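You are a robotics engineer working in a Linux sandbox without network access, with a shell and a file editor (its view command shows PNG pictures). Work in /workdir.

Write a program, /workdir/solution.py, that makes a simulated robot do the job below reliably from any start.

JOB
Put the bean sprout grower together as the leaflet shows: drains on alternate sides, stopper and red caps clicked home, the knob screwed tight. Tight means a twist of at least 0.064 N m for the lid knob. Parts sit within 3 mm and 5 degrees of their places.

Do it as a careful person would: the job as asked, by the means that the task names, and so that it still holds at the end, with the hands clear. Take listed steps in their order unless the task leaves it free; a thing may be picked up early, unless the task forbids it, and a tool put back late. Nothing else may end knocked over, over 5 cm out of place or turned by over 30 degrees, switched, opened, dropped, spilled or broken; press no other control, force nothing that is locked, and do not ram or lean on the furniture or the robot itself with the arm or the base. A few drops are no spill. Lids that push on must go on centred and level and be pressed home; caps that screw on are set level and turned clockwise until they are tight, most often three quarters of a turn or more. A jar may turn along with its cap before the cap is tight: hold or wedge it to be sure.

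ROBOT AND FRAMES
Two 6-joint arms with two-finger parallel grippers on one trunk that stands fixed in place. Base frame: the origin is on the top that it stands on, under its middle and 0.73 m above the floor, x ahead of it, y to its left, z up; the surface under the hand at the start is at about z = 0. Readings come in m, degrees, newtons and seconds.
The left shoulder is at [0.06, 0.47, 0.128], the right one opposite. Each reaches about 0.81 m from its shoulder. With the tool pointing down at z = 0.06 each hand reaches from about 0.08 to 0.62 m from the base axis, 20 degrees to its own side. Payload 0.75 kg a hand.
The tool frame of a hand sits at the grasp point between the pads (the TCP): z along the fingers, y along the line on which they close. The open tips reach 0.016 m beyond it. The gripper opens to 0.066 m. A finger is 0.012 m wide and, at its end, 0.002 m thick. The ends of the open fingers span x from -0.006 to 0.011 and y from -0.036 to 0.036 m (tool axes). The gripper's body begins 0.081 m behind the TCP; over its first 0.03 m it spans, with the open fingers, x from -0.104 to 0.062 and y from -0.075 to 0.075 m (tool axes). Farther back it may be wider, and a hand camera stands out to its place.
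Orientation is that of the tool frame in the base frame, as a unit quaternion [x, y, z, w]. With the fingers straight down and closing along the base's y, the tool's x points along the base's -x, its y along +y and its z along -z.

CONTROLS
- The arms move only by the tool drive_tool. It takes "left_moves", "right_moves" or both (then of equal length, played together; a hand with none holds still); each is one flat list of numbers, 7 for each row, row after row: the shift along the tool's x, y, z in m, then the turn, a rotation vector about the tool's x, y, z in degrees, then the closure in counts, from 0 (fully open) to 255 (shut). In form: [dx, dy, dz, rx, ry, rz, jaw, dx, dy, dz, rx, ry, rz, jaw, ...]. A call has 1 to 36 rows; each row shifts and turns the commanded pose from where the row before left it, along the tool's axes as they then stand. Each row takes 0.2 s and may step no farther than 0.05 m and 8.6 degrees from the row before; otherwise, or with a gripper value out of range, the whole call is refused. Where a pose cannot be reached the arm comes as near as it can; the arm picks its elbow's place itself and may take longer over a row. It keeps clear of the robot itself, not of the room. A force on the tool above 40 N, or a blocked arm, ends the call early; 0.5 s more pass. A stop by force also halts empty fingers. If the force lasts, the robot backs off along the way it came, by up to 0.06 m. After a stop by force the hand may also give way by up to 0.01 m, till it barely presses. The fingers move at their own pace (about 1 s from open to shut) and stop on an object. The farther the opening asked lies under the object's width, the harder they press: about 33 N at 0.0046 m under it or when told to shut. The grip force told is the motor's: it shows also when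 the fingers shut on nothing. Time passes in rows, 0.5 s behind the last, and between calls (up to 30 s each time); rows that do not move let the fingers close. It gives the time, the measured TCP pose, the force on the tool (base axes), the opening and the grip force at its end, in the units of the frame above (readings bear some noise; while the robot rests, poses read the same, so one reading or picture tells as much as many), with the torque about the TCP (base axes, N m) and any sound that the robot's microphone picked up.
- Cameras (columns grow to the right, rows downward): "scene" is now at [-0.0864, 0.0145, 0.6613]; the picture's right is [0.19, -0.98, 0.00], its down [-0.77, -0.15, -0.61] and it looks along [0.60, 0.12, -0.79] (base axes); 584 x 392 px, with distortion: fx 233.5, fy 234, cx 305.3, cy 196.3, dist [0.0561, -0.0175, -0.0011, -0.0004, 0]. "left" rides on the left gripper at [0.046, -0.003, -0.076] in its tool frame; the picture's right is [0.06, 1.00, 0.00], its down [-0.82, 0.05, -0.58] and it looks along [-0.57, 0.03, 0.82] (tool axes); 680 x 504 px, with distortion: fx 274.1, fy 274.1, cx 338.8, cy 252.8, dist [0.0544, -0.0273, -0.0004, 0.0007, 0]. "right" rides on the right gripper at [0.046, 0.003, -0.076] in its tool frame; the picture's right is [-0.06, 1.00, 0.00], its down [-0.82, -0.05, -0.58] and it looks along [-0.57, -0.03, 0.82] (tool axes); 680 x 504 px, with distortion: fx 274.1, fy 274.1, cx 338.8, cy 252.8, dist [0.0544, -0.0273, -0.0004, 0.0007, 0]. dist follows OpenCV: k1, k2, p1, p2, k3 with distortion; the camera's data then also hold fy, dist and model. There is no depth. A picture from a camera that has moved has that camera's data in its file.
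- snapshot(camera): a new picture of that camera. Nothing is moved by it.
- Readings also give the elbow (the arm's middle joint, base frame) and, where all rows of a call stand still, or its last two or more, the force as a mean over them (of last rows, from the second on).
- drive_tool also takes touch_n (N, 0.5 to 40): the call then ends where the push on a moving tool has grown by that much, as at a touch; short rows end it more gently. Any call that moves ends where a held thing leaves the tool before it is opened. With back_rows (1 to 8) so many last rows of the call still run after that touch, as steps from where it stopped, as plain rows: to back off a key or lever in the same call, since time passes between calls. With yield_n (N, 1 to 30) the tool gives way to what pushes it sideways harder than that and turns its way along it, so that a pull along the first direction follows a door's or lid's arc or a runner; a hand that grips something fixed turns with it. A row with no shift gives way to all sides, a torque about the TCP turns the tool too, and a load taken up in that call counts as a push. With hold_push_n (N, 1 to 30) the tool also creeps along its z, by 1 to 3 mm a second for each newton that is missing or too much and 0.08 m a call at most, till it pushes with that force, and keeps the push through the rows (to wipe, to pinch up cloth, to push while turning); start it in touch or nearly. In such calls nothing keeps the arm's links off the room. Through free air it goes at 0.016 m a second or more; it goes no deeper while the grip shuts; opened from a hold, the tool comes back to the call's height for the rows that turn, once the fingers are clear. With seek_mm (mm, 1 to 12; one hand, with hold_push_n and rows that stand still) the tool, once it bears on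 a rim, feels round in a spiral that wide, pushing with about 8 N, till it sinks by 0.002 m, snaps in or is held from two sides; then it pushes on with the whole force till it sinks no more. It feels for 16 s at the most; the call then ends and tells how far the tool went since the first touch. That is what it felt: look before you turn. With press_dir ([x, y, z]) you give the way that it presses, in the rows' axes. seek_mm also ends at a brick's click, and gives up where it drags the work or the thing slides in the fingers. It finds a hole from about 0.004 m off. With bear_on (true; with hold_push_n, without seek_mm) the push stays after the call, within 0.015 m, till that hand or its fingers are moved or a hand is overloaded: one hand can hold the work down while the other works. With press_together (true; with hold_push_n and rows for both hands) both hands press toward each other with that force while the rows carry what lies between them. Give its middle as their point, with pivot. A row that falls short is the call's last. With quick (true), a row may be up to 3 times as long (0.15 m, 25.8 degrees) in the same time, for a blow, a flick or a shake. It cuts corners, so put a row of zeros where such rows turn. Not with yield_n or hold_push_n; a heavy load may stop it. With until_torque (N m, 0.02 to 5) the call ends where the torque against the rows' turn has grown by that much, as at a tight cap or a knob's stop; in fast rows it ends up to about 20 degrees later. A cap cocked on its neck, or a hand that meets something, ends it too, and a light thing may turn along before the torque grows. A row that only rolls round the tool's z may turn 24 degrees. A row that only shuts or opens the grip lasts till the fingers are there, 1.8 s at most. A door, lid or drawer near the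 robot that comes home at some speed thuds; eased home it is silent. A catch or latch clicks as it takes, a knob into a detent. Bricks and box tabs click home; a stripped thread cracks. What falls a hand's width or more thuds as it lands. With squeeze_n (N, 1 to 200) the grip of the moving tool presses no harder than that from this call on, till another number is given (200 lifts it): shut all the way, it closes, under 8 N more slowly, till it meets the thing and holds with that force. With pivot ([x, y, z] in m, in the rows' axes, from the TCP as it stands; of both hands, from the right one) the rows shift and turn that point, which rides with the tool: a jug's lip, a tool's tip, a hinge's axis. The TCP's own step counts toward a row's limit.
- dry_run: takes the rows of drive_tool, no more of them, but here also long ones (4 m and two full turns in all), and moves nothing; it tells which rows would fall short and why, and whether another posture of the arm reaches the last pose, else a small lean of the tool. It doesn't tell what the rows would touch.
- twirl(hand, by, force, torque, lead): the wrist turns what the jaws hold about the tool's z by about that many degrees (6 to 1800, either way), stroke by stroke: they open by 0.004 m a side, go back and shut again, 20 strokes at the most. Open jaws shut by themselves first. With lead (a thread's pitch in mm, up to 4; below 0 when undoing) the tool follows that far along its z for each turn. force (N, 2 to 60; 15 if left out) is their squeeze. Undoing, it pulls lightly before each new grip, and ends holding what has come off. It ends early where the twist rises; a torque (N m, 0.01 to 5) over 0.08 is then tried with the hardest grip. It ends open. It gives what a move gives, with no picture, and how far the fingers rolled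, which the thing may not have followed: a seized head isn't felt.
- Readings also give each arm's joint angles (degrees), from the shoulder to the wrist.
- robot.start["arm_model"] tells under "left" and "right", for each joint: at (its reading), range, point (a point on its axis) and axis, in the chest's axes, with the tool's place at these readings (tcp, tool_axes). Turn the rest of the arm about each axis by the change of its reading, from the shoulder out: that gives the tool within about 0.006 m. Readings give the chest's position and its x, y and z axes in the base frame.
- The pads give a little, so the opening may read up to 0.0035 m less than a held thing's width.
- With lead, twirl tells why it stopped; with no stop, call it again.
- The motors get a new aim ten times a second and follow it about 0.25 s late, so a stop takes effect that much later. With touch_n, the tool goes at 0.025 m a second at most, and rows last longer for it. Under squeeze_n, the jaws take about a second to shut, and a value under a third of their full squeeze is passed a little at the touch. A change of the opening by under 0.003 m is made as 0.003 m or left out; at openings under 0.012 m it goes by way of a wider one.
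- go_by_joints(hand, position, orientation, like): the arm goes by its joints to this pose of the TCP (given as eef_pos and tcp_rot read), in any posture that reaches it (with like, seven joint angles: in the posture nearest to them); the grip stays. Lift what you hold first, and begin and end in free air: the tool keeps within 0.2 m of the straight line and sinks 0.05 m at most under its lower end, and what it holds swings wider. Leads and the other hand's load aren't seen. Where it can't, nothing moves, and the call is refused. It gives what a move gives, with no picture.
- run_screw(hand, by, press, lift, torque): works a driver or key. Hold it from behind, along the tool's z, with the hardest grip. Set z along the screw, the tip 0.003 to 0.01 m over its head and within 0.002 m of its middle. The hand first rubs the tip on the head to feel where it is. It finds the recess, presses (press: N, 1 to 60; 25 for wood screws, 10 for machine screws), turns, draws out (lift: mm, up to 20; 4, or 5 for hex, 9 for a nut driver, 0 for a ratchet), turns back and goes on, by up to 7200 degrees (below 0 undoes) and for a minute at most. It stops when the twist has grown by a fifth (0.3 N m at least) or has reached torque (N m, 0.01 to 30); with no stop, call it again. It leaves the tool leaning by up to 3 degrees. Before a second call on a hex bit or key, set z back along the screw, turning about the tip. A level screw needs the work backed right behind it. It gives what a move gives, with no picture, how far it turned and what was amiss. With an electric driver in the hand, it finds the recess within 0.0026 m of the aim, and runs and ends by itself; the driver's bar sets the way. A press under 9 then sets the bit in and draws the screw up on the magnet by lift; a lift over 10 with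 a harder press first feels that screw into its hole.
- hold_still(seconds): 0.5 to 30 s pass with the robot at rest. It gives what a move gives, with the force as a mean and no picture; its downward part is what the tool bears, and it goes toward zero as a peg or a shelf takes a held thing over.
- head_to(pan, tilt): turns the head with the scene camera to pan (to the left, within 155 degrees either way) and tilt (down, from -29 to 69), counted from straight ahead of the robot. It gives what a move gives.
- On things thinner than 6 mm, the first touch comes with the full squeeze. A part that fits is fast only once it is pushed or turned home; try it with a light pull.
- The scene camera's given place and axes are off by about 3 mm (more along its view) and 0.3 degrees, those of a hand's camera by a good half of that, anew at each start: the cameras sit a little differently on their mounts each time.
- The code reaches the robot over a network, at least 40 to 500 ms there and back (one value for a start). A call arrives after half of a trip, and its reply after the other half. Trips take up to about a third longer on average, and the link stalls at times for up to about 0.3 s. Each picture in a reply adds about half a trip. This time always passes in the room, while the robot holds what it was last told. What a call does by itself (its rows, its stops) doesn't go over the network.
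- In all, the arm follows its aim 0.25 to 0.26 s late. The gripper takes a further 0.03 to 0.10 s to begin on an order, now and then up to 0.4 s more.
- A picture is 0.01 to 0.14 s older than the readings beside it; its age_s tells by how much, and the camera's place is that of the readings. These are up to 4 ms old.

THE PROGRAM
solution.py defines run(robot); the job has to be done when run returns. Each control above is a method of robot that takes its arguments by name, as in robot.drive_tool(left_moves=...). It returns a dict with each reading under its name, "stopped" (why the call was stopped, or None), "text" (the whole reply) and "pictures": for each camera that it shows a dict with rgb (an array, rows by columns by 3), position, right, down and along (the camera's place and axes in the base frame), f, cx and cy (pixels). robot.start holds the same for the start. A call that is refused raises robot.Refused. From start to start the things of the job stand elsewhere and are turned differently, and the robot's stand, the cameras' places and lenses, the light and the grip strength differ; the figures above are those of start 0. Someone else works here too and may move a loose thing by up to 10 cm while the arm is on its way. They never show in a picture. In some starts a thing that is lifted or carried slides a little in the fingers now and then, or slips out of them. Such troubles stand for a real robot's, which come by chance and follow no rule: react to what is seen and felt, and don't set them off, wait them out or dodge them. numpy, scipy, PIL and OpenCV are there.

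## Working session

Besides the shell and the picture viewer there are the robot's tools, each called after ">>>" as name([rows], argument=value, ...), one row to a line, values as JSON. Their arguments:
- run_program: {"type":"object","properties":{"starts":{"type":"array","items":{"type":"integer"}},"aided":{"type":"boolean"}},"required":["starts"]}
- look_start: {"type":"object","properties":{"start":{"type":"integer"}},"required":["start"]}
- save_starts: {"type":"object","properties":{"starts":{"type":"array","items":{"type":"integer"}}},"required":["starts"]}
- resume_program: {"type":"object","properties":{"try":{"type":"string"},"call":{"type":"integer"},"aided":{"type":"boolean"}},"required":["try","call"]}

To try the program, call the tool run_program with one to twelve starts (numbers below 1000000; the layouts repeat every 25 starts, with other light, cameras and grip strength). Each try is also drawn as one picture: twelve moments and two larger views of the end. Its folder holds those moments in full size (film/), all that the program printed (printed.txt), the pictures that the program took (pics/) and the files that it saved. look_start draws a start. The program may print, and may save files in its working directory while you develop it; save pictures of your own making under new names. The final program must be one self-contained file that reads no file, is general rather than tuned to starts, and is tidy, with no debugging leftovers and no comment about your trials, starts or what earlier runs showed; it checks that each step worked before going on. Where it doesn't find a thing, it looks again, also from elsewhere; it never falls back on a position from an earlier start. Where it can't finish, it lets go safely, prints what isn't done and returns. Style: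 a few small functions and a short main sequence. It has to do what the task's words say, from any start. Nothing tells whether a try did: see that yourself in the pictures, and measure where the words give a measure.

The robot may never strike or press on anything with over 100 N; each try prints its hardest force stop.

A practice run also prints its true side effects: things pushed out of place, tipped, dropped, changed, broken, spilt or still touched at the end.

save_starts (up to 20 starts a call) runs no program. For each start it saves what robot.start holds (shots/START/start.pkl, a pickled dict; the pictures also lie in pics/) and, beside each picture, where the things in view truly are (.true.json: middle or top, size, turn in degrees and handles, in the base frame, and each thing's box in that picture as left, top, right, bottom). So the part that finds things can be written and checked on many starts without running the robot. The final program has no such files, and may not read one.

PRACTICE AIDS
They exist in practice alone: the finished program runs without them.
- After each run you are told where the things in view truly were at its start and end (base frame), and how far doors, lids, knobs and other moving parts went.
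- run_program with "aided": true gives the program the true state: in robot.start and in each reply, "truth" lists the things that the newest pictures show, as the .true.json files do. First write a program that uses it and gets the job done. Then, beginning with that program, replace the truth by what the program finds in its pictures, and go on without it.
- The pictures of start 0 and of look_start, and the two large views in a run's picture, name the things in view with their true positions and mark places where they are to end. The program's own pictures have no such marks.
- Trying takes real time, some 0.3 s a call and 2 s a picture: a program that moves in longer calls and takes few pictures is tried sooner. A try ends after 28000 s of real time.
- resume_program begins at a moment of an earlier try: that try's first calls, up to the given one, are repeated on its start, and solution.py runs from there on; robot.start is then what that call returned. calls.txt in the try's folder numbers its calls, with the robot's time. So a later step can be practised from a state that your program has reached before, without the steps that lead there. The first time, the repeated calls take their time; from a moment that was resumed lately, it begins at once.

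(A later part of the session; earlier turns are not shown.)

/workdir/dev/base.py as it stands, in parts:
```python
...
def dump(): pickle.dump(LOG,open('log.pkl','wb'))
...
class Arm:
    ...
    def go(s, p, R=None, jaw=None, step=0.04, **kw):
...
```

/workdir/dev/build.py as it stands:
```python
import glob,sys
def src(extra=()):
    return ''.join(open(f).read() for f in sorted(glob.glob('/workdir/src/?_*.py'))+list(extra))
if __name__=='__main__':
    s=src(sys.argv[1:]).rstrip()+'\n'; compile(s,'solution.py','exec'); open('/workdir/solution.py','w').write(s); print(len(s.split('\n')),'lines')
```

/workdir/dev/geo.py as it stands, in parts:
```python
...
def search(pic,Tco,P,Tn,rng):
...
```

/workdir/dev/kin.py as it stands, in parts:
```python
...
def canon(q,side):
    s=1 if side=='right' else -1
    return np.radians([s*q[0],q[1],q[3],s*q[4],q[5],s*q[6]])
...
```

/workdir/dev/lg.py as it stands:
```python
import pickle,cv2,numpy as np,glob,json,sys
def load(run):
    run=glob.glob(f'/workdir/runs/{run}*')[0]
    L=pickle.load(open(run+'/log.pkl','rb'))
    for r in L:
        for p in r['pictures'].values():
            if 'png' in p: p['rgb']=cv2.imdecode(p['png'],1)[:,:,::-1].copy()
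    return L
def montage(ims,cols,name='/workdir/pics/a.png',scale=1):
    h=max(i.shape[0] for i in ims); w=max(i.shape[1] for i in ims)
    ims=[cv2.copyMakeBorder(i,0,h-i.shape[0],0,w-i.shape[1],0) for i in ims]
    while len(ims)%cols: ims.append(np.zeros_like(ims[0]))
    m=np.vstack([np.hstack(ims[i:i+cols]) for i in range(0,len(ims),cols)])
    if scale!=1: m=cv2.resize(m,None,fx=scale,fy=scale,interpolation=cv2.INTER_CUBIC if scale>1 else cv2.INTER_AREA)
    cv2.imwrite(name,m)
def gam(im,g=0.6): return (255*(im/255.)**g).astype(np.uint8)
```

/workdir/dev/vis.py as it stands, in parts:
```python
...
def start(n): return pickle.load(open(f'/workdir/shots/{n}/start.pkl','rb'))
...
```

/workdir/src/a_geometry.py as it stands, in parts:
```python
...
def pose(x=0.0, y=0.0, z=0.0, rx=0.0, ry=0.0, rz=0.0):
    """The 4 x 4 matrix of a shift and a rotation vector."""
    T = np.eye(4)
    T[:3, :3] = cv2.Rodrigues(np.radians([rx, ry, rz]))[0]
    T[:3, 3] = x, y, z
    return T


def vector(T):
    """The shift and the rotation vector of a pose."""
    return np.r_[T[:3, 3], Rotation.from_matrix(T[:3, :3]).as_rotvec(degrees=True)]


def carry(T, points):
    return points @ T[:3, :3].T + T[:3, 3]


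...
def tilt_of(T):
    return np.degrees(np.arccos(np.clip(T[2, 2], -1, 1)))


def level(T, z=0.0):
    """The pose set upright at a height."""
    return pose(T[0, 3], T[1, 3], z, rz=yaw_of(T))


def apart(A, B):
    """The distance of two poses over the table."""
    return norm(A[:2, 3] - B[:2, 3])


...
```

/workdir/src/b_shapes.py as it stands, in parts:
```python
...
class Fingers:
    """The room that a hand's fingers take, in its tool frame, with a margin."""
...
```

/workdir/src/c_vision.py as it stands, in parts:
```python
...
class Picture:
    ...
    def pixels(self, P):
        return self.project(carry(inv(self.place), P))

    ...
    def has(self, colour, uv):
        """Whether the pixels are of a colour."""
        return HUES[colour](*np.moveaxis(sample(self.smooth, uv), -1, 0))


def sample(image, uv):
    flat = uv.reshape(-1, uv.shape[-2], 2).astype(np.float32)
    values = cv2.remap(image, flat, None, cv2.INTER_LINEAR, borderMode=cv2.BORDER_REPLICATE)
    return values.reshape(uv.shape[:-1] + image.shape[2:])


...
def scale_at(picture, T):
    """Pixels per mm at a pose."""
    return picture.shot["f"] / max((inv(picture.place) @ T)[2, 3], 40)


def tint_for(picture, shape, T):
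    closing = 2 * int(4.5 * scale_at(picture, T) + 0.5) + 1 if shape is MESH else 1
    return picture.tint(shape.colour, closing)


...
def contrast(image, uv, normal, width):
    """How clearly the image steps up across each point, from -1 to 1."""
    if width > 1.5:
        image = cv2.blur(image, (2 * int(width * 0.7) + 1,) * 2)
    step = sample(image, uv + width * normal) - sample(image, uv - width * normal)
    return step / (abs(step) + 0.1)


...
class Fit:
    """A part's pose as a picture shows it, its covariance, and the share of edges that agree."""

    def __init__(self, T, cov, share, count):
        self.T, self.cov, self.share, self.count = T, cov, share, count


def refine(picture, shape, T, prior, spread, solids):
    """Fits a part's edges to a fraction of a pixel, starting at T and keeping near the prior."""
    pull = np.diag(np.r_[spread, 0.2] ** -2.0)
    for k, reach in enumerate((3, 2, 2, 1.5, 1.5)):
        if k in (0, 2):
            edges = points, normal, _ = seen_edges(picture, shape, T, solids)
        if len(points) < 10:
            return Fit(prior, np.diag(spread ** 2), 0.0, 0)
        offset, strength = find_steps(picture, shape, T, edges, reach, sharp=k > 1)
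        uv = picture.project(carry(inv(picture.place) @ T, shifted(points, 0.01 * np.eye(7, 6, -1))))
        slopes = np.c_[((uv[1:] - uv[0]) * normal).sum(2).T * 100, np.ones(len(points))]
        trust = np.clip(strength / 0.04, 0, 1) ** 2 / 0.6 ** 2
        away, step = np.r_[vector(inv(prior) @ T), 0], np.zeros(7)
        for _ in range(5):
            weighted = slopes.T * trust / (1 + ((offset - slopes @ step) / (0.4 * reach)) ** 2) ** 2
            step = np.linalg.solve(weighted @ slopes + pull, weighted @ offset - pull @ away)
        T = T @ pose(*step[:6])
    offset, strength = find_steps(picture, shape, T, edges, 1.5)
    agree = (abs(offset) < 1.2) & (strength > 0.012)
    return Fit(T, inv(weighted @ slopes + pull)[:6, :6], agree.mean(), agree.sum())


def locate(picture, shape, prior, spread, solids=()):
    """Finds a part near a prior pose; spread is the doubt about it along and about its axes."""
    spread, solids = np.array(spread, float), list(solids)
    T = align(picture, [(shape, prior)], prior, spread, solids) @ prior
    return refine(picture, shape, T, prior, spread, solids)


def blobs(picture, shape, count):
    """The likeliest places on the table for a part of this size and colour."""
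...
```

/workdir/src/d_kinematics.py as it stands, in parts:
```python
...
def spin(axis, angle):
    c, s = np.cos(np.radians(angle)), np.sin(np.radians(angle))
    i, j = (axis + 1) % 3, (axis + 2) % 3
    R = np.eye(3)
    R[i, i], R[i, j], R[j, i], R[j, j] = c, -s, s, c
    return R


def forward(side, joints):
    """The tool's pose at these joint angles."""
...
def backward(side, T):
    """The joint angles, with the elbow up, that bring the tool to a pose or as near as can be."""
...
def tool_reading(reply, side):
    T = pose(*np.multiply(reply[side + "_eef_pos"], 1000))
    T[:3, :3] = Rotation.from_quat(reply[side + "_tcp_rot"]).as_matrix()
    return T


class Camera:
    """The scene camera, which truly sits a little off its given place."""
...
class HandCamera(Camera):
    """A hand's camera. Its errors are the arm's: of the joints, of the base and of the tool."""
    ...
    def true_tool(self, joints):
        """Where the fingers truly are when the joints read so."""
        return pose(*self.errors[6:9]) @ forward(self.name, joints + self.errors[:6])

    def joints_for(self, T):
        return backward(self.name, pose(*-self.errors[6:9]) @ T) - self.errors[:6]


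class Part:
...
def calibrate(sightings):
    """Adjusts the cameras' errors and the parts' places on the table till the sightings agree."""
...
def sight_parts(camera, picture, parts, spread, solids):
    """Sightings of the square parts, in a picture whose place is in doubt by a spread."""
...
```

```bash
cd /workdir/src
python3 - <<'EOF'
s=open('c_vision.py').read()
s=s.replace('''    """A part's pose as a picture shows it, its covariance, and the share of edges that agree."""

    def __init__(self, T, cov, share, count):
        self.T, self.cov, self.share, self.count = T, cov, share, count
''','''    """A part's pose as a picture shows it.

    share is the part of its edges in view that agree, count their number, and score how well
    edges and colour together bear it out."""

    def __init__(self, T, cov, share=0.0, count=0, score=0.0):
        self.T, self.cov, self.share, self.count, self.score = T, cov, share, count, score
''').replace("np.diag(spread ** 2), 0.0, 0)","np.diag(spread ** 2))").replace("edges = points, normal, _ = seen","edges = points, normal, outer = seen").replace("if len(points) < 10:\n            return Fit","if outer.sum() < 10:\n            return Fit")
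s=s.replace('''    return Fit(T, inv(weighted @ slopes + pull)[:6, :6], agree.mean(), agree.sum())
''','''    uv, normal = picture.pixels(carry(T, points[outer])), normal[outer]
    score = (agree.mean() * contrast(tint_for(picture, shape, T), uv, normal, 1.5).mean()
             * picture.has(shape.colour, uv + normal * max(2, 2 * scale_at(picture, T))).mean())
    return Fit(T, inv(weighted @ slopes + pull)[:6, :6], agree.mean(), agree.sum(), score)
''')
s+='''def search(picture, shape, solids):
    """All parts of a kind that the picture shows standing on the table, the clearest first."""
    spread = (4, 4, 0.7, 0.3, 0.3, 0.1) if shape.round else (8, 8, 2, 0.3, 0.3, 6)
    turns = (0, 90, 180, 270) if shape is MESH else (0,)
    fits = [max((locate(picture, shape, T @ pose(rz=turn), spread, solids) for turn in turns),
                key=lambda fit: fit.score) for T in blobs(picture, shape, 6)]
    least = (0.13 if shape is STOPPER else 0.22, 20 if shape.round else 60)
    return sorted((f for f in fits if f.score > least[0] and f.count > least[1]), key=lambda f: -f.score)


'''
open('c_vision.py','w').write(s)
EOF
cat > e_arm.py <<'EOF'
# ---------------------------------------------------------------- arms

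OPEN = 66.0
DOWN = pose(ry=180)
JOINT_LIMITS = np.array([[-170, -95, 30, -140, 15, -168], [170, 66, 165, 140, 118, 168]])


def hand_spheres(width):
    """Balls (x, y, z, radius) in the tool frame that fill a hand."""
    fingers = [(2, side * (width / 2 + y), z, r) for side in (-1, 1)
               for y, z, r in ((0, 10, 6), (3, -4, 10), (7, -28, 17), (10, -56, 26))]
    return np.array(fingers + [(-6, -48, -102, 33), (-6, 48, -102, 33), (-6, 0, -102, 33), (48, 0, -90, 17),
                               (-55, 0, -118, 36), (-90, 0, -118, 36), (0, 0, -155, 45), (0, 0, -210, 50)])


class Arm:
    """An arm that is led in true poses, making up for the friction in its joints.

    A joint stays put while its command lies within a band round its reading, so each is
    commanded to the edge of that band in the way it is to go. The bands are learnt as it moves."""

    def __init__(self, robot, side):
        self.robot, self.side, self.camera = robot, side, HandCamera(robot, side)
        self.band = np.array([[-0.25, -1.4, -1.0, -0.2, -1.2, -0.6], [0.3, 0.6, 0.8, 0.35, -0.2, 0.5]])
        self.opening, self.load = OPEN, None
        self.read(robot.start)
        self.command = backward(side, pose(*tool_reading(robot.start, side)[:3, 3]) @ DOWN)

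    def read(self, reply):
        self.joints = backward(self.side, tool_reading(reply, self.side))
        self.width = reply[self.side + "_grip_width"] * 1000
        return reply

    @property
    def tool(self):
        return self.camera.true_tool(self.joints)

    def fingers(self):
        return Fingers(self.width), self.tool

    def spheres(self, joints, width=None):
        """The hand and the forearm at these joint angles, as balls in the base frame."""
        T, balls = self.camera.true_tool(joints), hand_spheres(self.opening if width is None else width)
        elbow = SHOULDERS[self.side] + spin(2, joints[0]) @ spin(1, joints[1]) @ UPPER_ARM
        forearm = np.linspace(T[:3, 3] - HAND * T[:3, 2], elbow, 6)[1:]
        return np.r_[np.c_[carry(T, balls[:, :3]), balls[:, 3]], np.c_[forearm, np.full(5, 40)]]

    def line(self, start, goal, step):
        """Joint angles along a straight line of the tool from one set of them to another."""
        a, b = self.camera.true_tool(start), self.camera.true_tool(goal)
        count = int(max(norm((a - b)[:3, 3]) / step, norm(vector(inv(a) @ b)[3:]) / 8,
                        abs(goal - start).max() / 8)) + 1
        path = []
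        for t in np.arange(1, count + 1) / count:
            T = self.camera.true_tool(start + t * (goal - start))
            T[:3, 3] = (a + t * (b - a))[:3, 3]
            path.append(self.camera.joints_for(T))
        return path

    def send(self, commands, **options):
        """Plays commanded joint angles as rows."""
        jaw = float(np.clip((OPEN - self.opening) / OPEN * 255, 0, 255))
        rows = []
        for command in commands:
            step = inv(forward(self.side, self.command)) @ forward(self.side, command)
            shift, turn = np.split(vector(step), 2)
            count = int(max(norm(shift) / 49.5, norm(turn) / 8.5)) + 1
            for k in range(count):
                back = pose(0, 0, 0, *(-turn * k / count))[:3, :3]
                rows.append([*(back @ shift / count / 1000), *(turn / count), jaw])
            self.command = command
        for first in range(0, len(rows), 36):
            moves = {self.side + "_moves": np.ravel(rows[first:first + 36]).tolist()}
            reply = self.read(self.robot.drive_tool(**moves, **options))
            if reply["stopped"]:
                break
        return reply

    def follow(self, path, learn=True, **options):
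        """Leads the joints along a path."""
        at, way, lead = self.joints, np.zeros(6), self.command - self.joints
        commands, distance = [], abs(path[-1] - at).max()
        for joints in path:
            moving = abs(joints - at) > 0.04
            way = np.where(moving, np.sign(joints - at), way)
            lead = np.where(moving, np.where(way > 0, self.band[1], self.band[0]), lead)
            at = np.where(moving, joints, at)
            commands.append(at + lead)
        reply = self.send(commands, **options)
        if learn and not reply["stopped"]:
            short = (at - self.joints) * abs(way)
            self.band += 0.7 * short * (np.array([way < 0, way > 0]) | (distance > 8))
        return reply

    def move(self, T, step=45, **options):
        return self.follow(self.line(self.joints, self.camera.joints_for(T), step), **options)

    def settle(self, T, within=0.6, tries=5):
        """Moves till the readings put the tool at a pose."""
        for _ in range(tries):
            miss = vector(inv(T) @ self.tool)
            if norm(miss[:3]) < within and norm(miss[3:]) < 0.7 * within:
                return
            self.move(T, 20)

    def set_jaws(self, opening, **options):
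        self.opening = opening
        return self.send([self.command], **options)


EOF
cat > f_bench.py <<'EOF'
# ---------------------------------------------------------------- the bench

KIT = {BASIN: 1, LID: 1, BLUE: 1, MESH: 3, GREEN: 3, STOPPER: 1, CAP: 4, KNOB: 1}


def box_gap(balls, T, half, top):
    """The gap between balls and an upright box that stands on the table."""
    local = abs(carry(inv(level(T)), balls[..., :3])) - (half, half, top)
    return norm(np.maximum(local, 0), axis=-1) + np.minimum(local.max(-1), 0) - balls[..., 3]


class Bench:
    """The robot and what it knows of the parts."""

    def __init__(self, robot):
        self.robot, self.head = robot, Camera(robot, "scene")
        self.left, self.right = self.arms = Arm(robot, "left"), Arm(robot, "right")
        self.parts, self.sightings, self.overviews = [], [], [self.head.picture(robot.start["pictures"]["scene"])]
        self.clutter = []

    def other(self, arm):
        return self.right if arm is self.left else self.left

    def of(self, shape):
        return [part for part in self.parts if part.shape is shape]

    def solids(self, *but):
        return [(p.shape, p.T) for p in self.parts if p not in but] + [arm.fingers() for arm in self.arms]

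    def map_clutter(self):
        """Marks, in each overview, what is neither table nor a part."""
        self.clutter = []
        for picture in self.overviews:
            r, g, b = cv2.split(picture.smooth)
            mask = np.uint8(~((r > 1.15 * g) & (r < 1.5 * g) & (b < 0.6 * r) & (b > 0.3 * r)))
            for part in self.parts:
                half, top = part.shape.half + 10, part.shape.height + 5
                corners = np.array(list(itertools.product((-half, half), (-half, half), (0, top))))
                cv2.fillConvexPoly(mask, cv2.convexHull(np.int32(picture.pixels(carry(part.T, corners)))), 0)
            mask = cv2.morphologyEx(mask, cv2.MORPH_OPEN, np.ones((5, 5), np.uint8))
            self.clutter.append((picture, cv2.distanceTransform(1 - mask, cv2.DIST_L2, 3)))

    def clutter_gap(self, balls):
        """The gap between balls and clutter, which may be wherever a ball and its foot both show it."""
        gap = np.full(len(balls), -np.inf if self.clutter else np.inf)
        for (picture, distance), points in itertools.product(self.clutter, (balls[:, :3], balls[:, :3] * (1, 1, 0))):
            size = norm(points - picture.place[:3, 3], axis=1) / picture.shot["f"]
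            gap = np.maximum(gap, sample(distance, picture.pixels(points)) * size - balls[:, 3])
        return gap

    def crowding(self, balls, ignore=(), others=None):
        """A cost for how near balls come to the parts, to clutter and to other balls."""
        gaps = [box_gap(balls, p.T, p.shape.half, p.T[2, 3] + p.shape.height).min()
                for p in self.parts if p not in ignore]
        gaps.append(self.clutter_gap(balls).min() + 4)
        gaps.append((balls[:, 2] - balls[:, 3])[balls[:, 3] > 12].min(initial=99))
        if others is not None:
            gaps.append((norm(balls[:, None, :3] - others[:, :3], axis=2) - balls[:, 3:] - others[:, 3]).min() - 15)
        return (np.maximum(12 - np.array(gaps), 0) ** 2).sum() / 30

    def hazard(self, arm, T, width=None, ignore=(), others=None):
        """A cost for holding the tool at a pose; over 10 is unfit."""
        joints = arm.camera.joints_for(T)
        margin = np.minimum(joints - JOINT_LIMITS[0], JOINT_LIMITS[1] - joints)
        if margin.min() < 0:
            return 1000.0
        return (np.maximum(14 - margin, 0) ** 2).sum() / 50 + self.crowding(arm.spheres(joints, width), ignore, others)

    def travel(self, arm, T, ignore=()):
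        """Goes to a pose by the lowest way that is clear."""
        goal, other = arm.camera.joints_for(T), self.other(arm)
        others, best = other.spheres(other.joints), None
        for rise in (None, 0, 30, 60, 100, 150, 200):
            stops = [arm.joints, goal]
            if rise is not None:
                height = max(arm.tool[2, 3], T[2, 3]) + rise
                stops[1:1] = [arm.camera.joints_for(lifted(arm, end, height)) for end in (arm.tool, T)
                              if end[2, 3] < height - 5]
            path = [joints for a, b in zip(stops, stops[1:]) for joints in arm.line(a, b, 45)]
            cost = sum(self.crowding(arm.loaded(joints), ignore, others) for joints in path[:-1]) + len(path) / 4
            if best is None or cost < best[0]:
                best = cost, path
        return arm.follow(best[1])

    def viewpoint(self, arm, target, distance, slant=(0, 20), others=None, near=None):
        """A clear pose whose camera shows a target from a distance, at a slant from straight above."""
        random, best = np.random.default_rng(1), (np.inf, None)
        near = arm.joints if near is None else near
        for _ in range(400):
            bearing, roll = random.uniform(-180, 180, 2)
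            aim = pose(ry=random.uniform(11, 15)) @ pose(rx=random.uniform(-15, 15))
            eye = (pose(*target, rz=bearing) @ pose(ry=random.uniform(*slant)) @ pose(z=distance, rz=roll - bearing)
                   @ DOWN @ aim)
            T = eye @ pose(*-arm.camera.mount[:3, 3])
            cost = tilt_of(T @ DOWN) / 20 + abs(arm.camera.joints_for(T) - near).max() / 60
            if cost < best[0]:
                best = min(best, (cost + self.hazard(arm, T, OPEN, others=others), T), key=lambda b: b[0])
        return best[1]

    def park(self, arm):
        side = np.sign(SHOULDERS[arm.side][1])
        self.travel(arm, pose(270, side * 350, 290, rz=-side * 45) @ DOWN)

    def add(self, shape, fits):
        """Takes up the parts found that are still missing and stand where no other does."""
        for fit in fits:
            free = all(apart(fit.T, p.T) > 0.85 * (shape.half + p.shape.half) for p in self.parts)
            if free and len(self.of(shape)) < KIT[shape]:
                self.parts.append(Part(shape, level(fit.T)))

    def overview(self):
        """Finds the large parts with the scene camera."""
        picture = self.head.picture()
        self.overviews.append(picture)
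        for shape in KIT:
            if not shape.round:
                self.add(shape, search(picture, shape, []))
        self.sightings += sight_parts(self.head, picture, self.parts, (1, 1, 1, 0.1, 0.1, 0.1), [])
        self.map_clutter()

    def sight(self, arm, spread):
        """Takes a picture with a hand's camera and calibrates the arm by it."""
        picture = arm.camera.picture()
        self.sightings += sight_parts(arm.camera, picture, self.parts, spread, [arm.fingers()])
        calibrate(self.sightings)
        return picture.shot

    def survey(self):
        self.robot.head_to(pan=0, tilt=58)
        for arm in self.arms:
            self.park(arm)
        self.overview()
        basin, shots = self.of(BASIN)[0].T[:3, 3], []
        for arm, shape in zip(self.arms, (GREEN, MESH)):
            own = np.mean([p.T[:3, 3] for p in self.of(shape)], axis=0)
            views = [(own, 300, (0, 20), -90), (basin + (110, 0, 0), 310, (0, 20), 0),
                     (basin + (0, 0, 30), 240, (35, 45), 90), (own, 250, (0, 20), 130)]
            for k, (target, distance, slant, roll) in enumerate(views):
                near = np.r_[arm.joints[:5], roll]
                self.travel(arm, self.viewpoint(arm, target, distance, slant, near=near))
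                shots.append((arm, self.sight(arm, (7, 7, 7, 3, 3, 3) if k < 3 else (4, 4, 4, 1, 1, 1))))
            self.park(arm)
        for shape in (STOPPER, CAP, KNOB):
            fits = []
            for arm, shot in shots:
                picture = arm.camera.picture(shot)
                fingers = Fingers(OPEN), picture.place @ inv(arm.camera.mount)
                fits += search(picture, shape, self.solids() + [fingers])
            self.add(shape, sorted(fits, key=lambda fit: -fit.score * fit.count))


def lifted(arm, T, height):
    """A tool pose raised to a height, and drawn in as far as the arm's reach demands."""
    T = pose(z=height - T[2, 3]) @ T
    wrist = T[:3, 3] - HAND * T[:3, 2] - SHOULDERS[arm.side]
    room = np.sqrt(max(580 ** 2 - wrist[2] ** 2, 0))
    return pose(*(wrist[:2] * min(0, room / norm(wrist[:2]) - 1))) @ T


EOF
python3 - <<'EOF'
s=open('e_arm.py').read()
s=s.replace('''    def line(''','''    def loaded(self, joints):
        """The arm's balls together with some for the part that it holds."""
        if self.load is None:
            return self.spheres(joints)
        shape, grip = self.load
        reach = 0 if shape.round else shape.half - 18
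        centres = np.array([(x, y, 18) for x in (-reach, 0, reach) for y in (-reach, 0, reach)])
        centres = carry(self.camera.true_tool(joints) @ grip, centres)
        return np.r_[self.spheres(joints), np.c_[centres, np.full(9, 20)]]

    def line(''')
open('e_arm.py','w').write(s)
EOF
cat > ../dev/logger.py <<'EOF'
# ---- dev logging
import pickle, time, traceback
np.set_printoptions(precision=2,suppress=True,linewidth=170)
LOG=[]; TRUTH=[]
NAMES={'drip basin':BASIN,'sprouting tray':GREEN,'watering tray':BLUE,'seed mesh':MESH,'grower lid':LID,'siphon cap':CAP,'lid knob':KNOB,'basin stopper':STOPPER}
class Spy:
    def __init__(s,robot): s._r=robot; s.start=robot.start; s.Refused=robot.Refused; s.n=0; s._keep('start',{},robot.start); s.bench=None
    def _keep(s,name,kw,r):
        e={k:v for k,v in r.items() if k not in('pictures',)}; e['call']=name; e['kw']=kw; e['n']=s.n; e['tag']=name
        e['pictures']={c:{k:v for k,v in p.items() if k!='rgb'}|{'png':cv2.imencode('.png',p['rgb'][:,:,::-1])[1]} for c,p in r.get('pictures',{}).items()}
        b=getattr(s,'bench',None)
        if b: e['state']=dict(parts=[(p.shape.name,p.T) for p in b.parts],errors={c.name:c.errors for c in(b.head,b.left.camera,b.right.camera)},arms={a.side:(a.joints,a.command,a.band.copy(),a.width) for a in b.arms})
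        LOG.append(e)
        if 'truth' in r: TRUTH[:]=r['truth']
        extra=[l for l in r['text'].split('\n') if not l.startswith(('left_','right_','chest','head','time_s','truth')) and 'joints allow' not in l and l.strip()]
        if name not in('start','snapshot') and (r['stopped'] or extra): print('   #',s.n,name,r['stopped'],[x[:300] for x in extra])
    def __getattr__(s,name):
        def call(**kw):
            s.n+=1; r=getattr(s._r,name)(**kw); s._keep(name,kw,r); return r
        return call
def true_near(name,T):
    c=[t for t in TRUTH if NAMES.get(t['name']) is name]
    if not c: return None
    t=min(c,key=lambda t:norm(np.array(t['centre'])*1e3-carry(T,np.array([0,0,name.height/2]))))
    return (np.array(t['centre'])*1e3).round().tolist(),t['yaw'],t['tilt'],t['foot_top_z']
def dev(main):
    def run(robot):
        spy=Spy(robot)
        try: main(spy)
        except Exception: print(traceback.format_exc())
        pickle.dump(LOG,open('log.pkl','wb'))
    return run
EOF
cat > ../dev/x1.py <<'EOF'
def main(robot):
    b=robot.bench=Bench(robot); t0=time.process_time()
    b.survey(); print('survey cpu',time.process_time()-t0,'calls',robot.n,len(b.sightings))
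    for c in(b.head,b.left.camera,b.right.camera): print(c.errors)
    robot.snapshot(camera='scene')
    for p in b.parts: print(p.shape.name,vector(p.T),true_near(p.shape,p.T))
    A=b.left; B=b.of(BASIN)[0].T; rnd=np.random.default_rng(0)
    T0=pose(B[0,3],B[1,3]+62,130,rz=-20)@DOWN
    b.travel(A,T0); print('arrive',vector(inv(T0)@A.tool),A.band)
    for k in range(10):
        T=pose(*rnd.normal(size=3)*(3 if k<7 else 20))@T0@pose(0,0,0,*rnd.normal(size=3)*0.7); out=[]
        for i in range(3):
            A.move(T,20); e=vector(inv(T)@A.tool); out.append('%s %.2f'%(e[:3].round(1),norm(e[3:])))
        print(robot.n,out)
    print(A.band)
    for k in range(4):
        A.move(pose(z=-10)@T,5); T=pose(z=-10)@T; print('down',vector(inv(T)@A.tool))
    T=forward('left',A.joints+[1,-3,-3,0,3,5])
    r=robot.go_by_joints(hand='left',position=(T[:3,3]/1000).tolist(),orientation=Rotation.from_matrix(T[:3,:3]).as_quat().tolist()); A.read(r)
    print('gbj',r['time_s'],backward('left',T)-A.joints); A.command=backward('left',T)
    for d in(10,-10,10,-10):
        T=pose(d,d,d)@A.tool; A.move(T,learn=False); print(A.command-A.joints)
run=dev(main)
EOF
cd ../dev; python3 build.py logger.py x1.py
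```

```text
932 lines
```

>>> run_program(starts=[4], aided=true)

```text
start 4: the program crashed; ended at 0 s after 0 calls; force stops 0; side effects: none; picture: runs/007_start4/film.png
truly, at the start (base frame, m): drip basin middle [0.257, 0.0, 0.028], turned -108.0 degrees; sprouting tray middle [0.187, 0.179, 0.022], turned -90.0 degrees; seed mesh middle [0.27, -0.165, 0.012], turned -94.0 degrees; sprouting tray middle [0.255, 0.33, 0.022], turned -85.0 degrees; seed mesh middle [0.312, -0.321, 0.012], turned -109.0 degrees; sprouting tray middle [0.428, 0.169, 0.022], turned -87.0 degrees; seed mesh middle [0.42, -0.16, 0.012], turned -84.0 degrees; watering tray middle [0.42, 0.341, 0.022], turned -88.0 degrees; grower lid middle [0.494, -0.341, 0.018], turned -59.0 degrees; basin stopper middle [0.461, 0.04, 0.017], turned -87.0 degrees; siphon cap middle [0.33, 0.142, 0.012], turned -114.0 degrees; siphon cap middle [0.376, 0.021, 0.012], turned -68.0 degrees; siphon cap middle [0.388, -0.041, 0.012], turned -85.0 degrees; siphon cap middle [0.464, -0.059, 0.012], turned -75.0 degrees; lid knob middle [0.465, -0.011, 0.013], turned -101.0 degrees; sprout grower leaflet middle [0.657, 0.026, 0.133], turned -88.0 degrees
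truly, at the end (base frame, m): drip basin middle [0.257, 0.0, 0.028], turned -108.0 degrees; sprouting tray middle [0.187, 0.179, 0.022], turned -90.0 degrees; seed mesh middle [0.27, -0.165, 0.012], turned -94.0 degrees; sprouting tray middle [0.255, 0.33, 0.022], turned -85.0 degrees; seed mesh middle [0.312, -0.321, 0.012], turned -109.0 degrees; sprouting tray middle [0.428, 0.169, 0.022], turned -87.0 degrees; seed mesh middle [0.42, -0.16, 0.012], turned -84.0 degrees; watering tray middle [0.42, 0.341, 0.022], turned -88.0 degrees; grower lid middle [0.494, -0.341, 0.018], turned -59.0 degrees; basin stopper middle [0.461, 0.04, 0.017], turned -87.0 degrees; siphon cap middle [0.33, 0.142, 0.012], turned -114.0 degrees; siphon cap middle [0.376, 0.021, 0.012], turned -68.0 degrees; siphon cap middle [0.388, -0.041, 0.012], turned -85.0 degrees; siphon cap middle [0.464, -0.059, 0.012], turned -75.0 degrees; lid knob middle [0.465, -0.011, 0.013], turned -101.0 degrees; sprout grower leaflet middle [0.657, 0.026, 0.133], turned -88.0 degrees
Traceback (most recent call last):
  File "solution.py", line 904, in run
    spy=Spy(robot)
  File "solution.py", line 883, in __init__
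    def __init__(s,robot): s._r=robot; s.start=robot.start; s.Refused=robot.Refused; s.n=0; s._keep('start',{},robot.start); s.bench=None
                                                                                            ~~~~~~~^^^^^^^^^^^^^^^^^^^^^^^^
  File "solution.py", line 888, in _keep
    if b: e['state']=dict(parts=[(p.shape.name,p.T) for p in b.parts],errors={c.name:c.errors for c in(b.head,b.left.camera,b.right.camera)},arms={a.side:(a.joints,a.command,a.band.copy(),a.width) for a in b.arms})
                                                             ^^^^^^^
AttributeError: 'function' object has no attribute 'parts'
```

```bash
cd /workdir/dev; sed -i "s/s.n=0; s._keep('start',{},robot.start); s.bench=None/s.n=0; s.bench=None; s._keep('start',{},robot.start)/" logger.py; python3 build.py logger.py x1.py
```

```text
932 lines
```

>>> run_program(starts=[4], aided=true)

```text
start 4: the program ran to its end; ended at 111 s after 63 calls; force stops 0; side effects: none; picture: runs/008_start4/film.png
truly, at the start (base frame, m): drip basin middle [0.257, 0.0, 0.028], turned -108.0 degrees; sprouting tray middle [0.187, 0.179, 0.022], turned -90.0 degrees; seed mesh middle [0.27, -0.165, 0.012], turned -94.0 degrees; sprouting tray middle [0.255, 0.33, 0.022], turned -85.0 degrees; seed mesh middle [0.312, -0.321, 0.012], turned -109.0 degrees; sprouting tray middle [0.428, 0.169, 0.022], turned -87.0 degrees; seed mesh middle [0.42, -0.16, 0.012], turned -84.0 degrees; watering tray middle [0.42, 0.341, 0.022], turned -88.0 degrees; grower lid middle [0.494, -0.341, 0.018], turned -59.0 degrees; basin stopper middle [0.461, 0.04, 0.017], turned -87.0 degrees; siphon cap middle [0.33, 0.142, 0.012], turned -114.0 degrees; siphon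 cap middle [0.376, 0.021, 0.012], turned -68.0 degrees; siphon cap middle [0.388, -0.041, 0.012], turned -85.0 degrees; siphon cap middle [0.464, -0.059, 0.012], turned -75.0 degrees; lid knob middle [0.465, -0.011, 0.013], turned -101.0 degrees; sprout grower leaflet middle [0.657, 0.026, 0.133], turned -88.0 degrees
truly, at the end (base frame, m): drip basin middle [0.257, 0.0, 0.028], turned -108.0 degrees; sprouting tray middle [0.187, 0.179, 0.022], turned -90.0 degrees; seed mesh middle [0.27, -0.165, 0.012], turned -94.0 degrees; sprouting tray middle [0.255, 0.33, 0.022], turned -85.0 degrees; seed mesh middle [0.312, -0.321, 0.012], turned -109.0 degrees; sprouting tray middle [0.428, 0.169, 0.022], turned -87.0 degrees; seed mesh middle [0.42, -0.16, 0.012], turned -84.0 degrees; watering tray middle [0.42, 0.341, 0.022], turned -88.0 degrees; grower lid middle [0.494, -0.341, 0.018], turned -59.0 degrees; basin stopper middle [0.461, 0.04, 0.017], turned -87.0 degrees; siphon cap middle [0.33, 0.142, 0.012], turned -114.0 degrees; siphon cap middle [0.376, 0.021, 0.012], turned -68.0 degrees; siphon cap middle [0.388, -0.041, 0.012], turned -85.0 degrees; siphon cap middle [0.464, -0.059, 0.012], turned -75.0 degrees; lid knob middle [0.465, -0.011, 0.013], turned -101.0 degrees; rinsing jug middle [0.351, -0.51, 0.06], turned -90.0 degrees
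-93.66] ([270.0, -165.0, 12.0], -94.0, 0, [0.0, 0.024])
mesh [ 314.14 -321.47    0.     -0.     -0.   -109.14] ([312.0, -321.0, 12.0], -109.0, 0, [0.0, 0.024])
mesh [ 423.84 -158.49    0.      0.      0.    -83.63] ([420.0, -160.0, 12.0], -84.0, 0, [0.0, 0.024])
green tray [429.54 170.51   0.     0.     0.     3.58] ([428.0, 169.0, 22.0], -87.0, 0, [0.0, 0.044])
green tray [255.85 331.17   0.     0.     0.     5.32] ([255.0, 330.0, 22.0], -85.0, 0, [0.0, 0.044])
green tray [188.64 180.73   0.     0.     0.     0.05] ([187.0, 179.0, 22.0], -90.0, 0, [0.0, 0.044])
stopper [463.27  41.16   0.     0.     0.     0.  ] ([461.0, 40.0, 17.0], -87.0, 0, [0.0, 0.034])
cap [391.68 -39.93   0.     0.     0.     0.  ] ([388.0, -41.0, 12.0], -85.0, 0, [0.0, 0.024])
cap [467.62 -57.28   0.     0.     0.     0.  ] ([464.0, -59.0, 12.0], -75.0, 0, [0.0, 0.024])
cap [332.25 143.89   0.     0.     0.     0.  ] ([330.0, 142.0, 12.0], -114.0, 0, [0.0, 0.024])
cap [378.41  21.94   0.     0.     0.     0.  ] ([376.0, 21.0, 12.0], -68.0, 0, [0.0, 0.024])
knob [468.64  -7.28   0.     0.     0.     0.  ] ([465.0, -11.0, 13.0], -101.0, 0, [0.0, 0.025])
arrive [ 5.72 -1.6   7.57 -0.69  0.29  0.44] [[ 0.   -1.09 -1.01 -0.27 -0.96 -0.64]
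 [ 0.55  0.91  0.79  0.28  0.04  0.46]]
27 ['[-0.8  2.4 -0.4] 0.32', '[-1.5 -0.1  1.7] 0.50', '[-0.3 -0.7 -1.2] 0.55']
30 ['[3.4 1.  5.3] 0.74', '[-0.6 -0.4 -1.7] 0.22', '[-0.5  0.5 -1.8] 0.16']
33 ['[1.3 0.2 0.4] 0.52', '[-1.   1.1  0.2] 0.29', '[-0.5  0.4  1.9] 0.34']
36 ['[-0.9  0.4 -0.8] 0.41', '[-0.1 -0.1 -0.6] 0.29', '[ 0.2  0.2 -0.1] 0.26']
39 ['[-0.2  0.7  1.3] 0.26', '[-0.8 -0.1  0.5] 0.24', '[1.  0.8 0.5] 0.54']
42 ['[ 0.2 -0.3 -0.3] 0.28', '[-0.6 -0.8 -0.6] 0.21', '[-0.4  0.6  0.3] 0.24']
45 ['[-0.1 -0.6 -0.3] 0.49', '[ 0.2  0.8 -0.7] 0.21', '[-0.5 -1.4  0.1] 0.22']
48 ['[-1.8  1.  -1.5] 0.49', '[-0.7 -0.  -0.5] 0.26', '[ 0.5 -0.2  0.8] 0.28']
51 ['[-1.1 -0.8 -0.1] 0.24', '[-0.4  0.4  0. ] 0.29', '[-0.1  0.3  0. ] 0.27']
54 ['[ 1.   1.4 -0.3] 0.21', '[-0.1  0.3  0.4] 0.14', '[-1.4 -1.4 -2.2] 0.39']
[[-0.25 -1.08 -0.91  0.1  -1.02 -0.65]
 [ 0.01  0.65  0.39  0.34 -0.21 -0.53]]
down [ 0.08  0.02  2.35 -0.23  0.07 -0.17]
down [-0.15 -0.62  0.38  0.09 -0.03 -0.18]
down [-0.75  0.63 -1.03  0.12 -0.31 -0.2 ]
down [ 0.2  -0.08 -0.53 -0.08 -0.06  0.03]
gbj 107.4 [ 0.11 -1.54 -1.12  0.1   0.36  0.33]
[-0.01 -1.62 -0.02 -0.06  0.39  0.15]
[-0.02 -0.22 -0.63  0.05 -0.71 -0.24]
[-0.04 -1.78  0.09  0.07  0.27  0.23]
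[-0.06  0.04 -1.12  0.05 -0.17 -0.44]
```

```bash
cd /workdir/dev; head -c 1800 ../runs/008_start4/printed.txt; cat > c1.py <<'EOF'
from vis import *
L=load('008'); D=[]
for a,b,c in zip(L,L[1:],L[2:]):
    if b['call']=='drive_tool' and 24<b['n']<59:
        m0,cmd0=b['state']['arms']['left'][0],None
        cmd=b['state']['arms']['left'][1]; m1=backward('left',tool_reading(b,'left'))
        D.append((b['n'],cmd-m0,m1-m0,len(b['kw']['left_moves'])//7,b['time_s']-a['time_s']))
im=np.full((700,1500,3),255,np.uint8)
for j in range(6):
    ox,oy=250+500*(j%3),175+350*(j//3); k=100 if j in(1,2,4) else 200
    for g in np.arange(-2,2.1,0.5):
        cv2.line(im,(int(ox+g*k),oy-170),(int(ox+g*k),oy+170),(200,200,200) if g else (0,0,0)) if abs(g*k)<245 else 0
        cv2.line(im,(ox-240,int(oy-g*k)),(ox+240,int(oy-g*k)),(200,200,200) if g else (0,0,0)) if abs(g*k)<170 else 0
    for n,u,d,r,t in D:
        if abs(u[j]*k)<245 and abs(d[j]*k)<170: cv2.circle(im,(int(ox+u[j]*k),int(oy-d[j]*k)),3,(0,0,255) if r==1 else (255,0,0),-1); cv2.putText(im,str(n),(int(ox+u[j]*k)+3,int(oy-d[j]*k)),0,0.3,(0,100,0))
cv2.imwrite('../pics/a.png',im); print([round(d[4],2) for d in D])
EOF
python3 c1.py
```

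```text
survey cpu 21.674640909999997 calls 22 37
[ 1.04  1.3  -5.05 -0.13 -0.05  0.1 ]
[ 1.79  0.26 -1.12 -4.46  2.39  4.17  2.44  6.61  0.63  1.04 -0.24 -1.69  0.14  0.06  0.02]
[-0.7  -0.04 -0.05  3.3  -0.52 -0.65  2.72 -4.26  1.2  -2.04  0.57  0.26 -0.03 -0.2  -0.  ]
basin [258.4    1.4    0.     0.     0.    72.32] ([257.0, 0.0, 28.0], -108.0, 0, [0.0, 0.055])
lid [ 493.96 -338.72    0.      0.      0.     30.68] ([494.0, -341.0, 18.0], -59.0, 0, [0.0, 0.036])
blue tray [421.43 343.87   0.     0.     0.     2.04] ([420.0, 341.0, 22.0], -88.0, 0, [0.0, 0.044])
mesh [ 272.66 -163.85    0.     -0.     -0.    -93.66] ([270.0, -165.0, 12.0], -94.0, 0, [0.0, 0.024])
mesh [ 314.14 -321.47    0.     -0.     -0.   -109.14] ([312.0, -321.0, 12.0], -109.0, 0, [0.0, 0.024])
mesh [ 423.84 -158.49    0.      0.      0.    -83.63] ([420.0, -160.0, 12.0], -84.0, 0, [0.0, 0.024])
green tray [429.54 170.51   0.     0.     0.     3.58] ([428.0, 169.0, 22.0], -87.0, 0, [0.0, 0.044])
green tray [255.85 331.17   0.     0.     0.     5.32] ([255.0, 330.0, 22.0], -85.0, 0, [0.0, 0.044])
green tray [188.64 180.73   0.     0.     0.     0.05] ([187.0, 179.0, 22.0], -90.0, 0, [0.0, 0.044])
stopper [463.27  41.16   0.     0.     0.     0.  ] ([461.0, 40.0, 17.0], -87.0, 0, [0.0, 0.034])
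cap [391.68 -39.93   0.     0.     0.     0.  ] ([388.0, -41.0, 12.0], -85.0, 0, [0.0, 0.024])
cap [467.62 -57.28   0.     0.     0.     0.  ] ([464.0, -59.0, 12.0], -75.0, 0, [0.0, 0.024])
cap [332.25 143.89   0.     0.     0.     0.  ] ([330.0, 142.0, 12.0], -114.0, 0, [0.0, 0.024])
cap [378.41  21.94   0.     0.     0.     0.  ] ([376.0, 21.0, 12.0], -68.0, 0, [0.0, 0.024])
knob [468.64  -7.28   0.     0.     0.     0.  ] ([465.0, -11.0, 13.0], -101.0, 0, [0.0, 0.025])
arrive [ 5.72 -1.6   7.57 -0.69  0.29  0.44] [[1.0, 1.0, 1.0, 1.0, 1.1, 1.0, 1.0, 1.0, 1.0, 0.9, 1.0, 1.0, 0.9, 1.0, 1.0, 1.0, 0.9, 1.0, 1.0, 0.9, 1.0, 1.3, 1.0, 1.2, 0.9, 1.0, 0.9, 1.6, 0.9, 1.0, 1.4, 1.1, 1.2, 1.3]
```

View /workdir/pics/a.png

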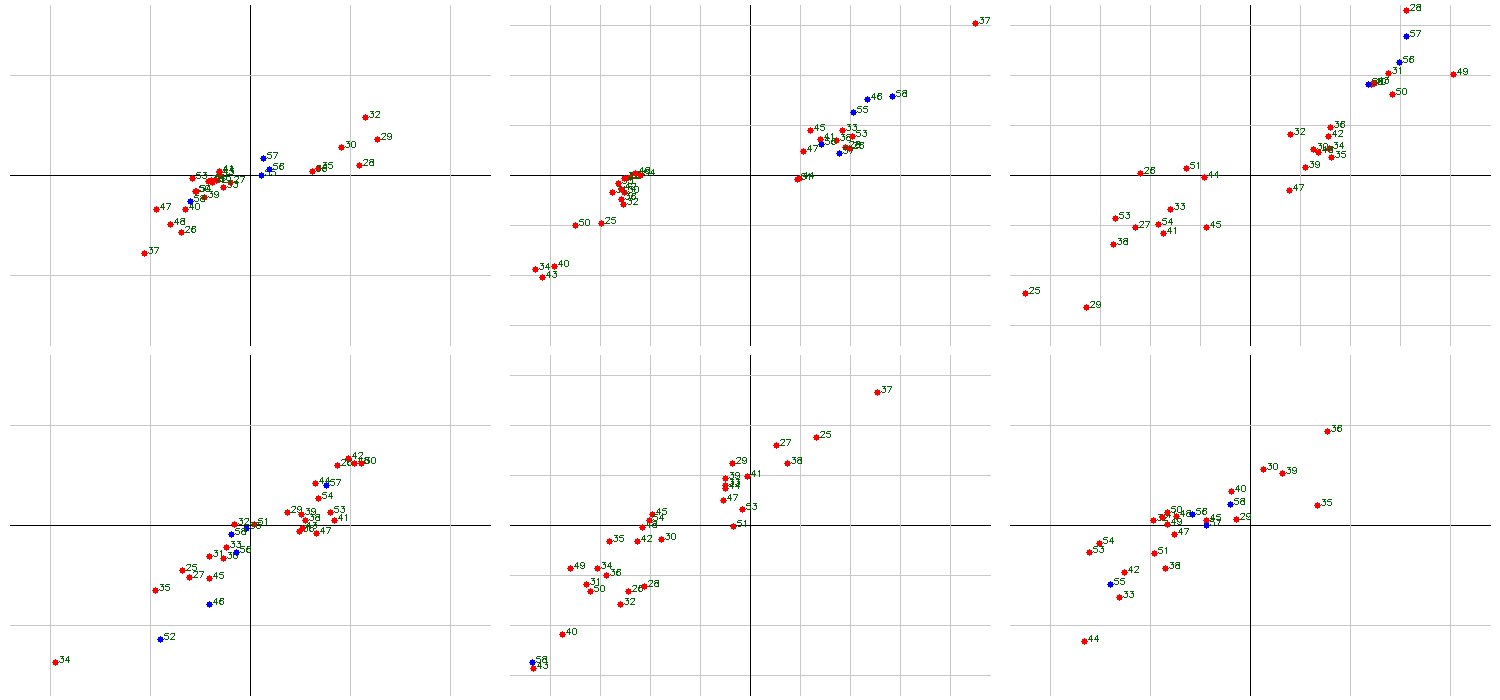

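```bash
cd /workdir/dev; cat > c2.py <<'EOF'
from vis import *
import kin
L=load('008'); D=[];P=[]
for b in L:
    if b['call']=='drive_tool' and 24<b['n']<59:
        m1=backward('left',tool_reading(b,'left')); q=np.degrees(kin.canon(b['left_joint angles'],'left'))
        D.append(m1-q); P.append((forward('left',q)-tool_reading(b,'left'))[:3,3])
D=np.array(D); print(D.mean(0),D.std(0),np.mean(P,0),np.std(P,0))
# prints the series for the shoulder, elbow, wrist
for b in L:
    if b['call']=='drive_tool' and 23<b['n']<59:
        q=np.degrees(kin.canon(b['left_joint angles'],'left')); cmd=b['state']['arms']['left'][1]
        print(b['n'],q,cmd-q,b['left_contact_force'])
EOF
python3 c2.py
```

```text
[-0.01 -0.1   0.08  0.03 -0.01 -0.07] [0.03 0.05 0.06 0.05 0.08 0.05] [ 0.11 -0.33 -0.43] [0.23 0.22 0.36]
24 [-67.2  20.9  82.4   4.7  75.9 -49.2] [ 0.24  0.76 -1.27  0.25 -0.79 -0.51] [-3.4, 7.1, 0.0]
25 [-66.2  20.3  81.3   4.5  76.6 -48.1] [ 0.26 -0.97 -1.06 -0.1  -0.07 -0.09] [0.2, -1.1, -4.8]
26 [-66.4  20.7  81.3   4.8  76.1 -49. ] [-0.09  0.63 -1.09  0.15 -0.57 -0.29] [-3.3, 7.4, -0.6]
27 [-66.5  20.6  80.7   4.5  76.8 -48.1] [-0.03 -1.21 -0.54  0.01 -0.45 -0.48] [1.2, -2.1, -3.8]
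28 [-66.4  20.9  82.3   5.4  76.3 -49. ] [ 0.47  0.62  0.05  0.2  -0.47 -0.11] [0.2, -0.5, 3.1]
29 [-66.3  20.9  81.1   5.5  76.9 -49. ] [ 0.51 -1.31 -0.31  0.1  -0.81 -0.09] [1.2, -1.9, -4.1]
30 [-66.1  20.7  81.3   5.3  76.7 -48.7] [ 0.31 -1.16  0.44  0.04 -0.7  -0.23] [5.3, -12.3, 1.9]
31 [-67.6  20.5  82.3   5.1  76.1 -50. ] [ 0.02 -1.25  0.45  0.   -0.99 -0.41] [4.6, -11.3, 0.5]
32 [-67.3  20.3  82.7   5.1  75.4 -50. ] [ 0.23 -1.11  0.09 -0.03 -0.55 -0.55] [3.8, -10.5, 0.0]
33 [-67.4  20.7  82.4   4.9  75.7 -50.3] [-0.09  0.38 -0.41  0.14 -0.59 -0.39] [-3.2, 8.9, -0.8]
34 [-65.9  19.8  82.6   4.3  75.3 -48.2] [ 0.29 -1.34  0.64 -0.24 -1.08  0.01] [4.9, -9.2, 0.1]
35 [-65.9  19.7  82.8   4.   75.2 -48.2] [ 0.29 -1.36  0.73 -0.12 -1.29  0.22] [5.3, -10.8, 0.2]
36 [-65.9  19.5  83.2   4.   74.7 -47.6] [ 0.29 -1.22  0.5   0.27 -0.99 -0.23] [4.5, -11.1, 0.8]
37 [-66.3  21.   81.5   5.   76.  -48.7] [-0.14  0.57 -0.84  0.41 -0.09 -0.39] [-3.4, 8.8, -1.9]
38 [-66.3  21.3  80.8   5.1  76.7 -48.8] [-0.21  0.4  -0.52  0.31 -0.36 -0.32] [-3.6, 9.5, -2.4]
39 [-66.4  21.3  81.    5.2  77.  -48.6] [-0.15 -1.37  0.51  0.21 -0.66 -0.16] [5.1, -10.7, -0.1]
40 [-66.6  20.4  81.8   3.9  76.1 -48.5] [-0.16 -1.21  0.44  0.01 -0.93 -0.26] [4.3, -10.2, 0.5]
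41 [-66.6  20.8  81.1   3.9  76.6 -48.4] [-0.16  0.14 -0.03  0.45 -0.68 -0.54] [-3.7, 9.7, -2.9]
42 [-66.6  20.5  81.7   4.2  76.2 -48.6] [-0.18 -1.21  0.43  0.24 -0.88 -0.49] [4.1, -11.1, 0.6]
43 [-66.6  19.5  82.6   4.2  74.9 -47.4] [-0.18 -1.14  0.38  0.34 -0.8  -0.56] [4.4, -10.6, 1.3]
44 [-66.6  19.5  82.6   4.4  75.2 -47.9] [-0.18  0.41 -0.41  0.18 -0.61 -0.39] [-3.0, 8.9, -1.4]
45 [-66.6  19.9  82.1   4.2  75.3 -48. ] [-0.18  0.08  0.09  0.06 -1.07 -0.26] [-3.6, 9.4, -2.3]
46 [-62.   20.7  79.9   3.7  78.5 -43. ] [ 0.03  0.3  -0.24  0.29 -0.49 -0.51] [-4.7, 9.0, -1.8]
47 [-62.2  20.9  79.8   3.8  78.7 -43.1] [-0.25  0.21  0.63  0.33 -0.57 -0.41] [0.6, -1.0, 2.7]
48 [-62.4  20.9  80.    4.   78.6 -43.1] [-0.16 -1.23  0.57  0.28 -1.02 -0.45] [4.5, -8.6, 0.6]
49 [-61.1  19.9  81.    4.9  78.2 -43.1] [ 0.08 -1.55  1.14  0.47 -1.38 -0.45] [4.5, -11.1, 0.2]
50 [-61.1  19.4  81.9   5.2  77.4 -43. ] [-0.22 -1.3   0.64  0.3  -0.81 -0.55] [5.4, -10.8, 1.8]
51 [-61.1  19.4  81.9   5.1  77.5 -43.1] [-0.22  0.4  -0.63  0.17 -0.14 -0.45] [-3.0, 7.0, -1.9]
52 [-69.1  16.   86.8   4.7  74.8 -51.7] [-0.23 -1.07  0.23  0.1  -0.81 -0.69] [4.0, -9.6, 0.9]
53 [-69.1  16.4  86.3   4.8  75.  -51.9] [-0.27  0.5  -0.88  0.28 -0.16 -0.68] [-3.0, 7.8, -3.1]
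54 [-69.2  16.4  85.8   4.9  75.1 -51.9] [-0.17 -1.23 -0.38  0.18 -1.04 -0.77] [0.8, -2.8, -2.7]
55 [-69.2  17.   87.6   4.8  73.2 -52.2] [ 0.07  0.29  0.45  0.05 -0.96 -0.5 ] [0.1, -0.4, 3.1]
56 [-69.1  17.2  88.9   4.7  71.3 -52.1] [ 0.    0.39  0.34  0.08 -0.71 -0.49] [-0.3, -1.3, 3.7]
57 [-69.1  17.5  90.1   4.9  69.7 -52.1] [ 0.    0.57  0.35  0.19 -0.74 -0.37] [0.8, -0.7, 3.2]
58 [-69.2  18.3  91.    4.9  68.3 -52.1] [-0.18  0.52  0.45 -0.08 -0.88 -0.25] [0.4, -1.3, 3.8]
```

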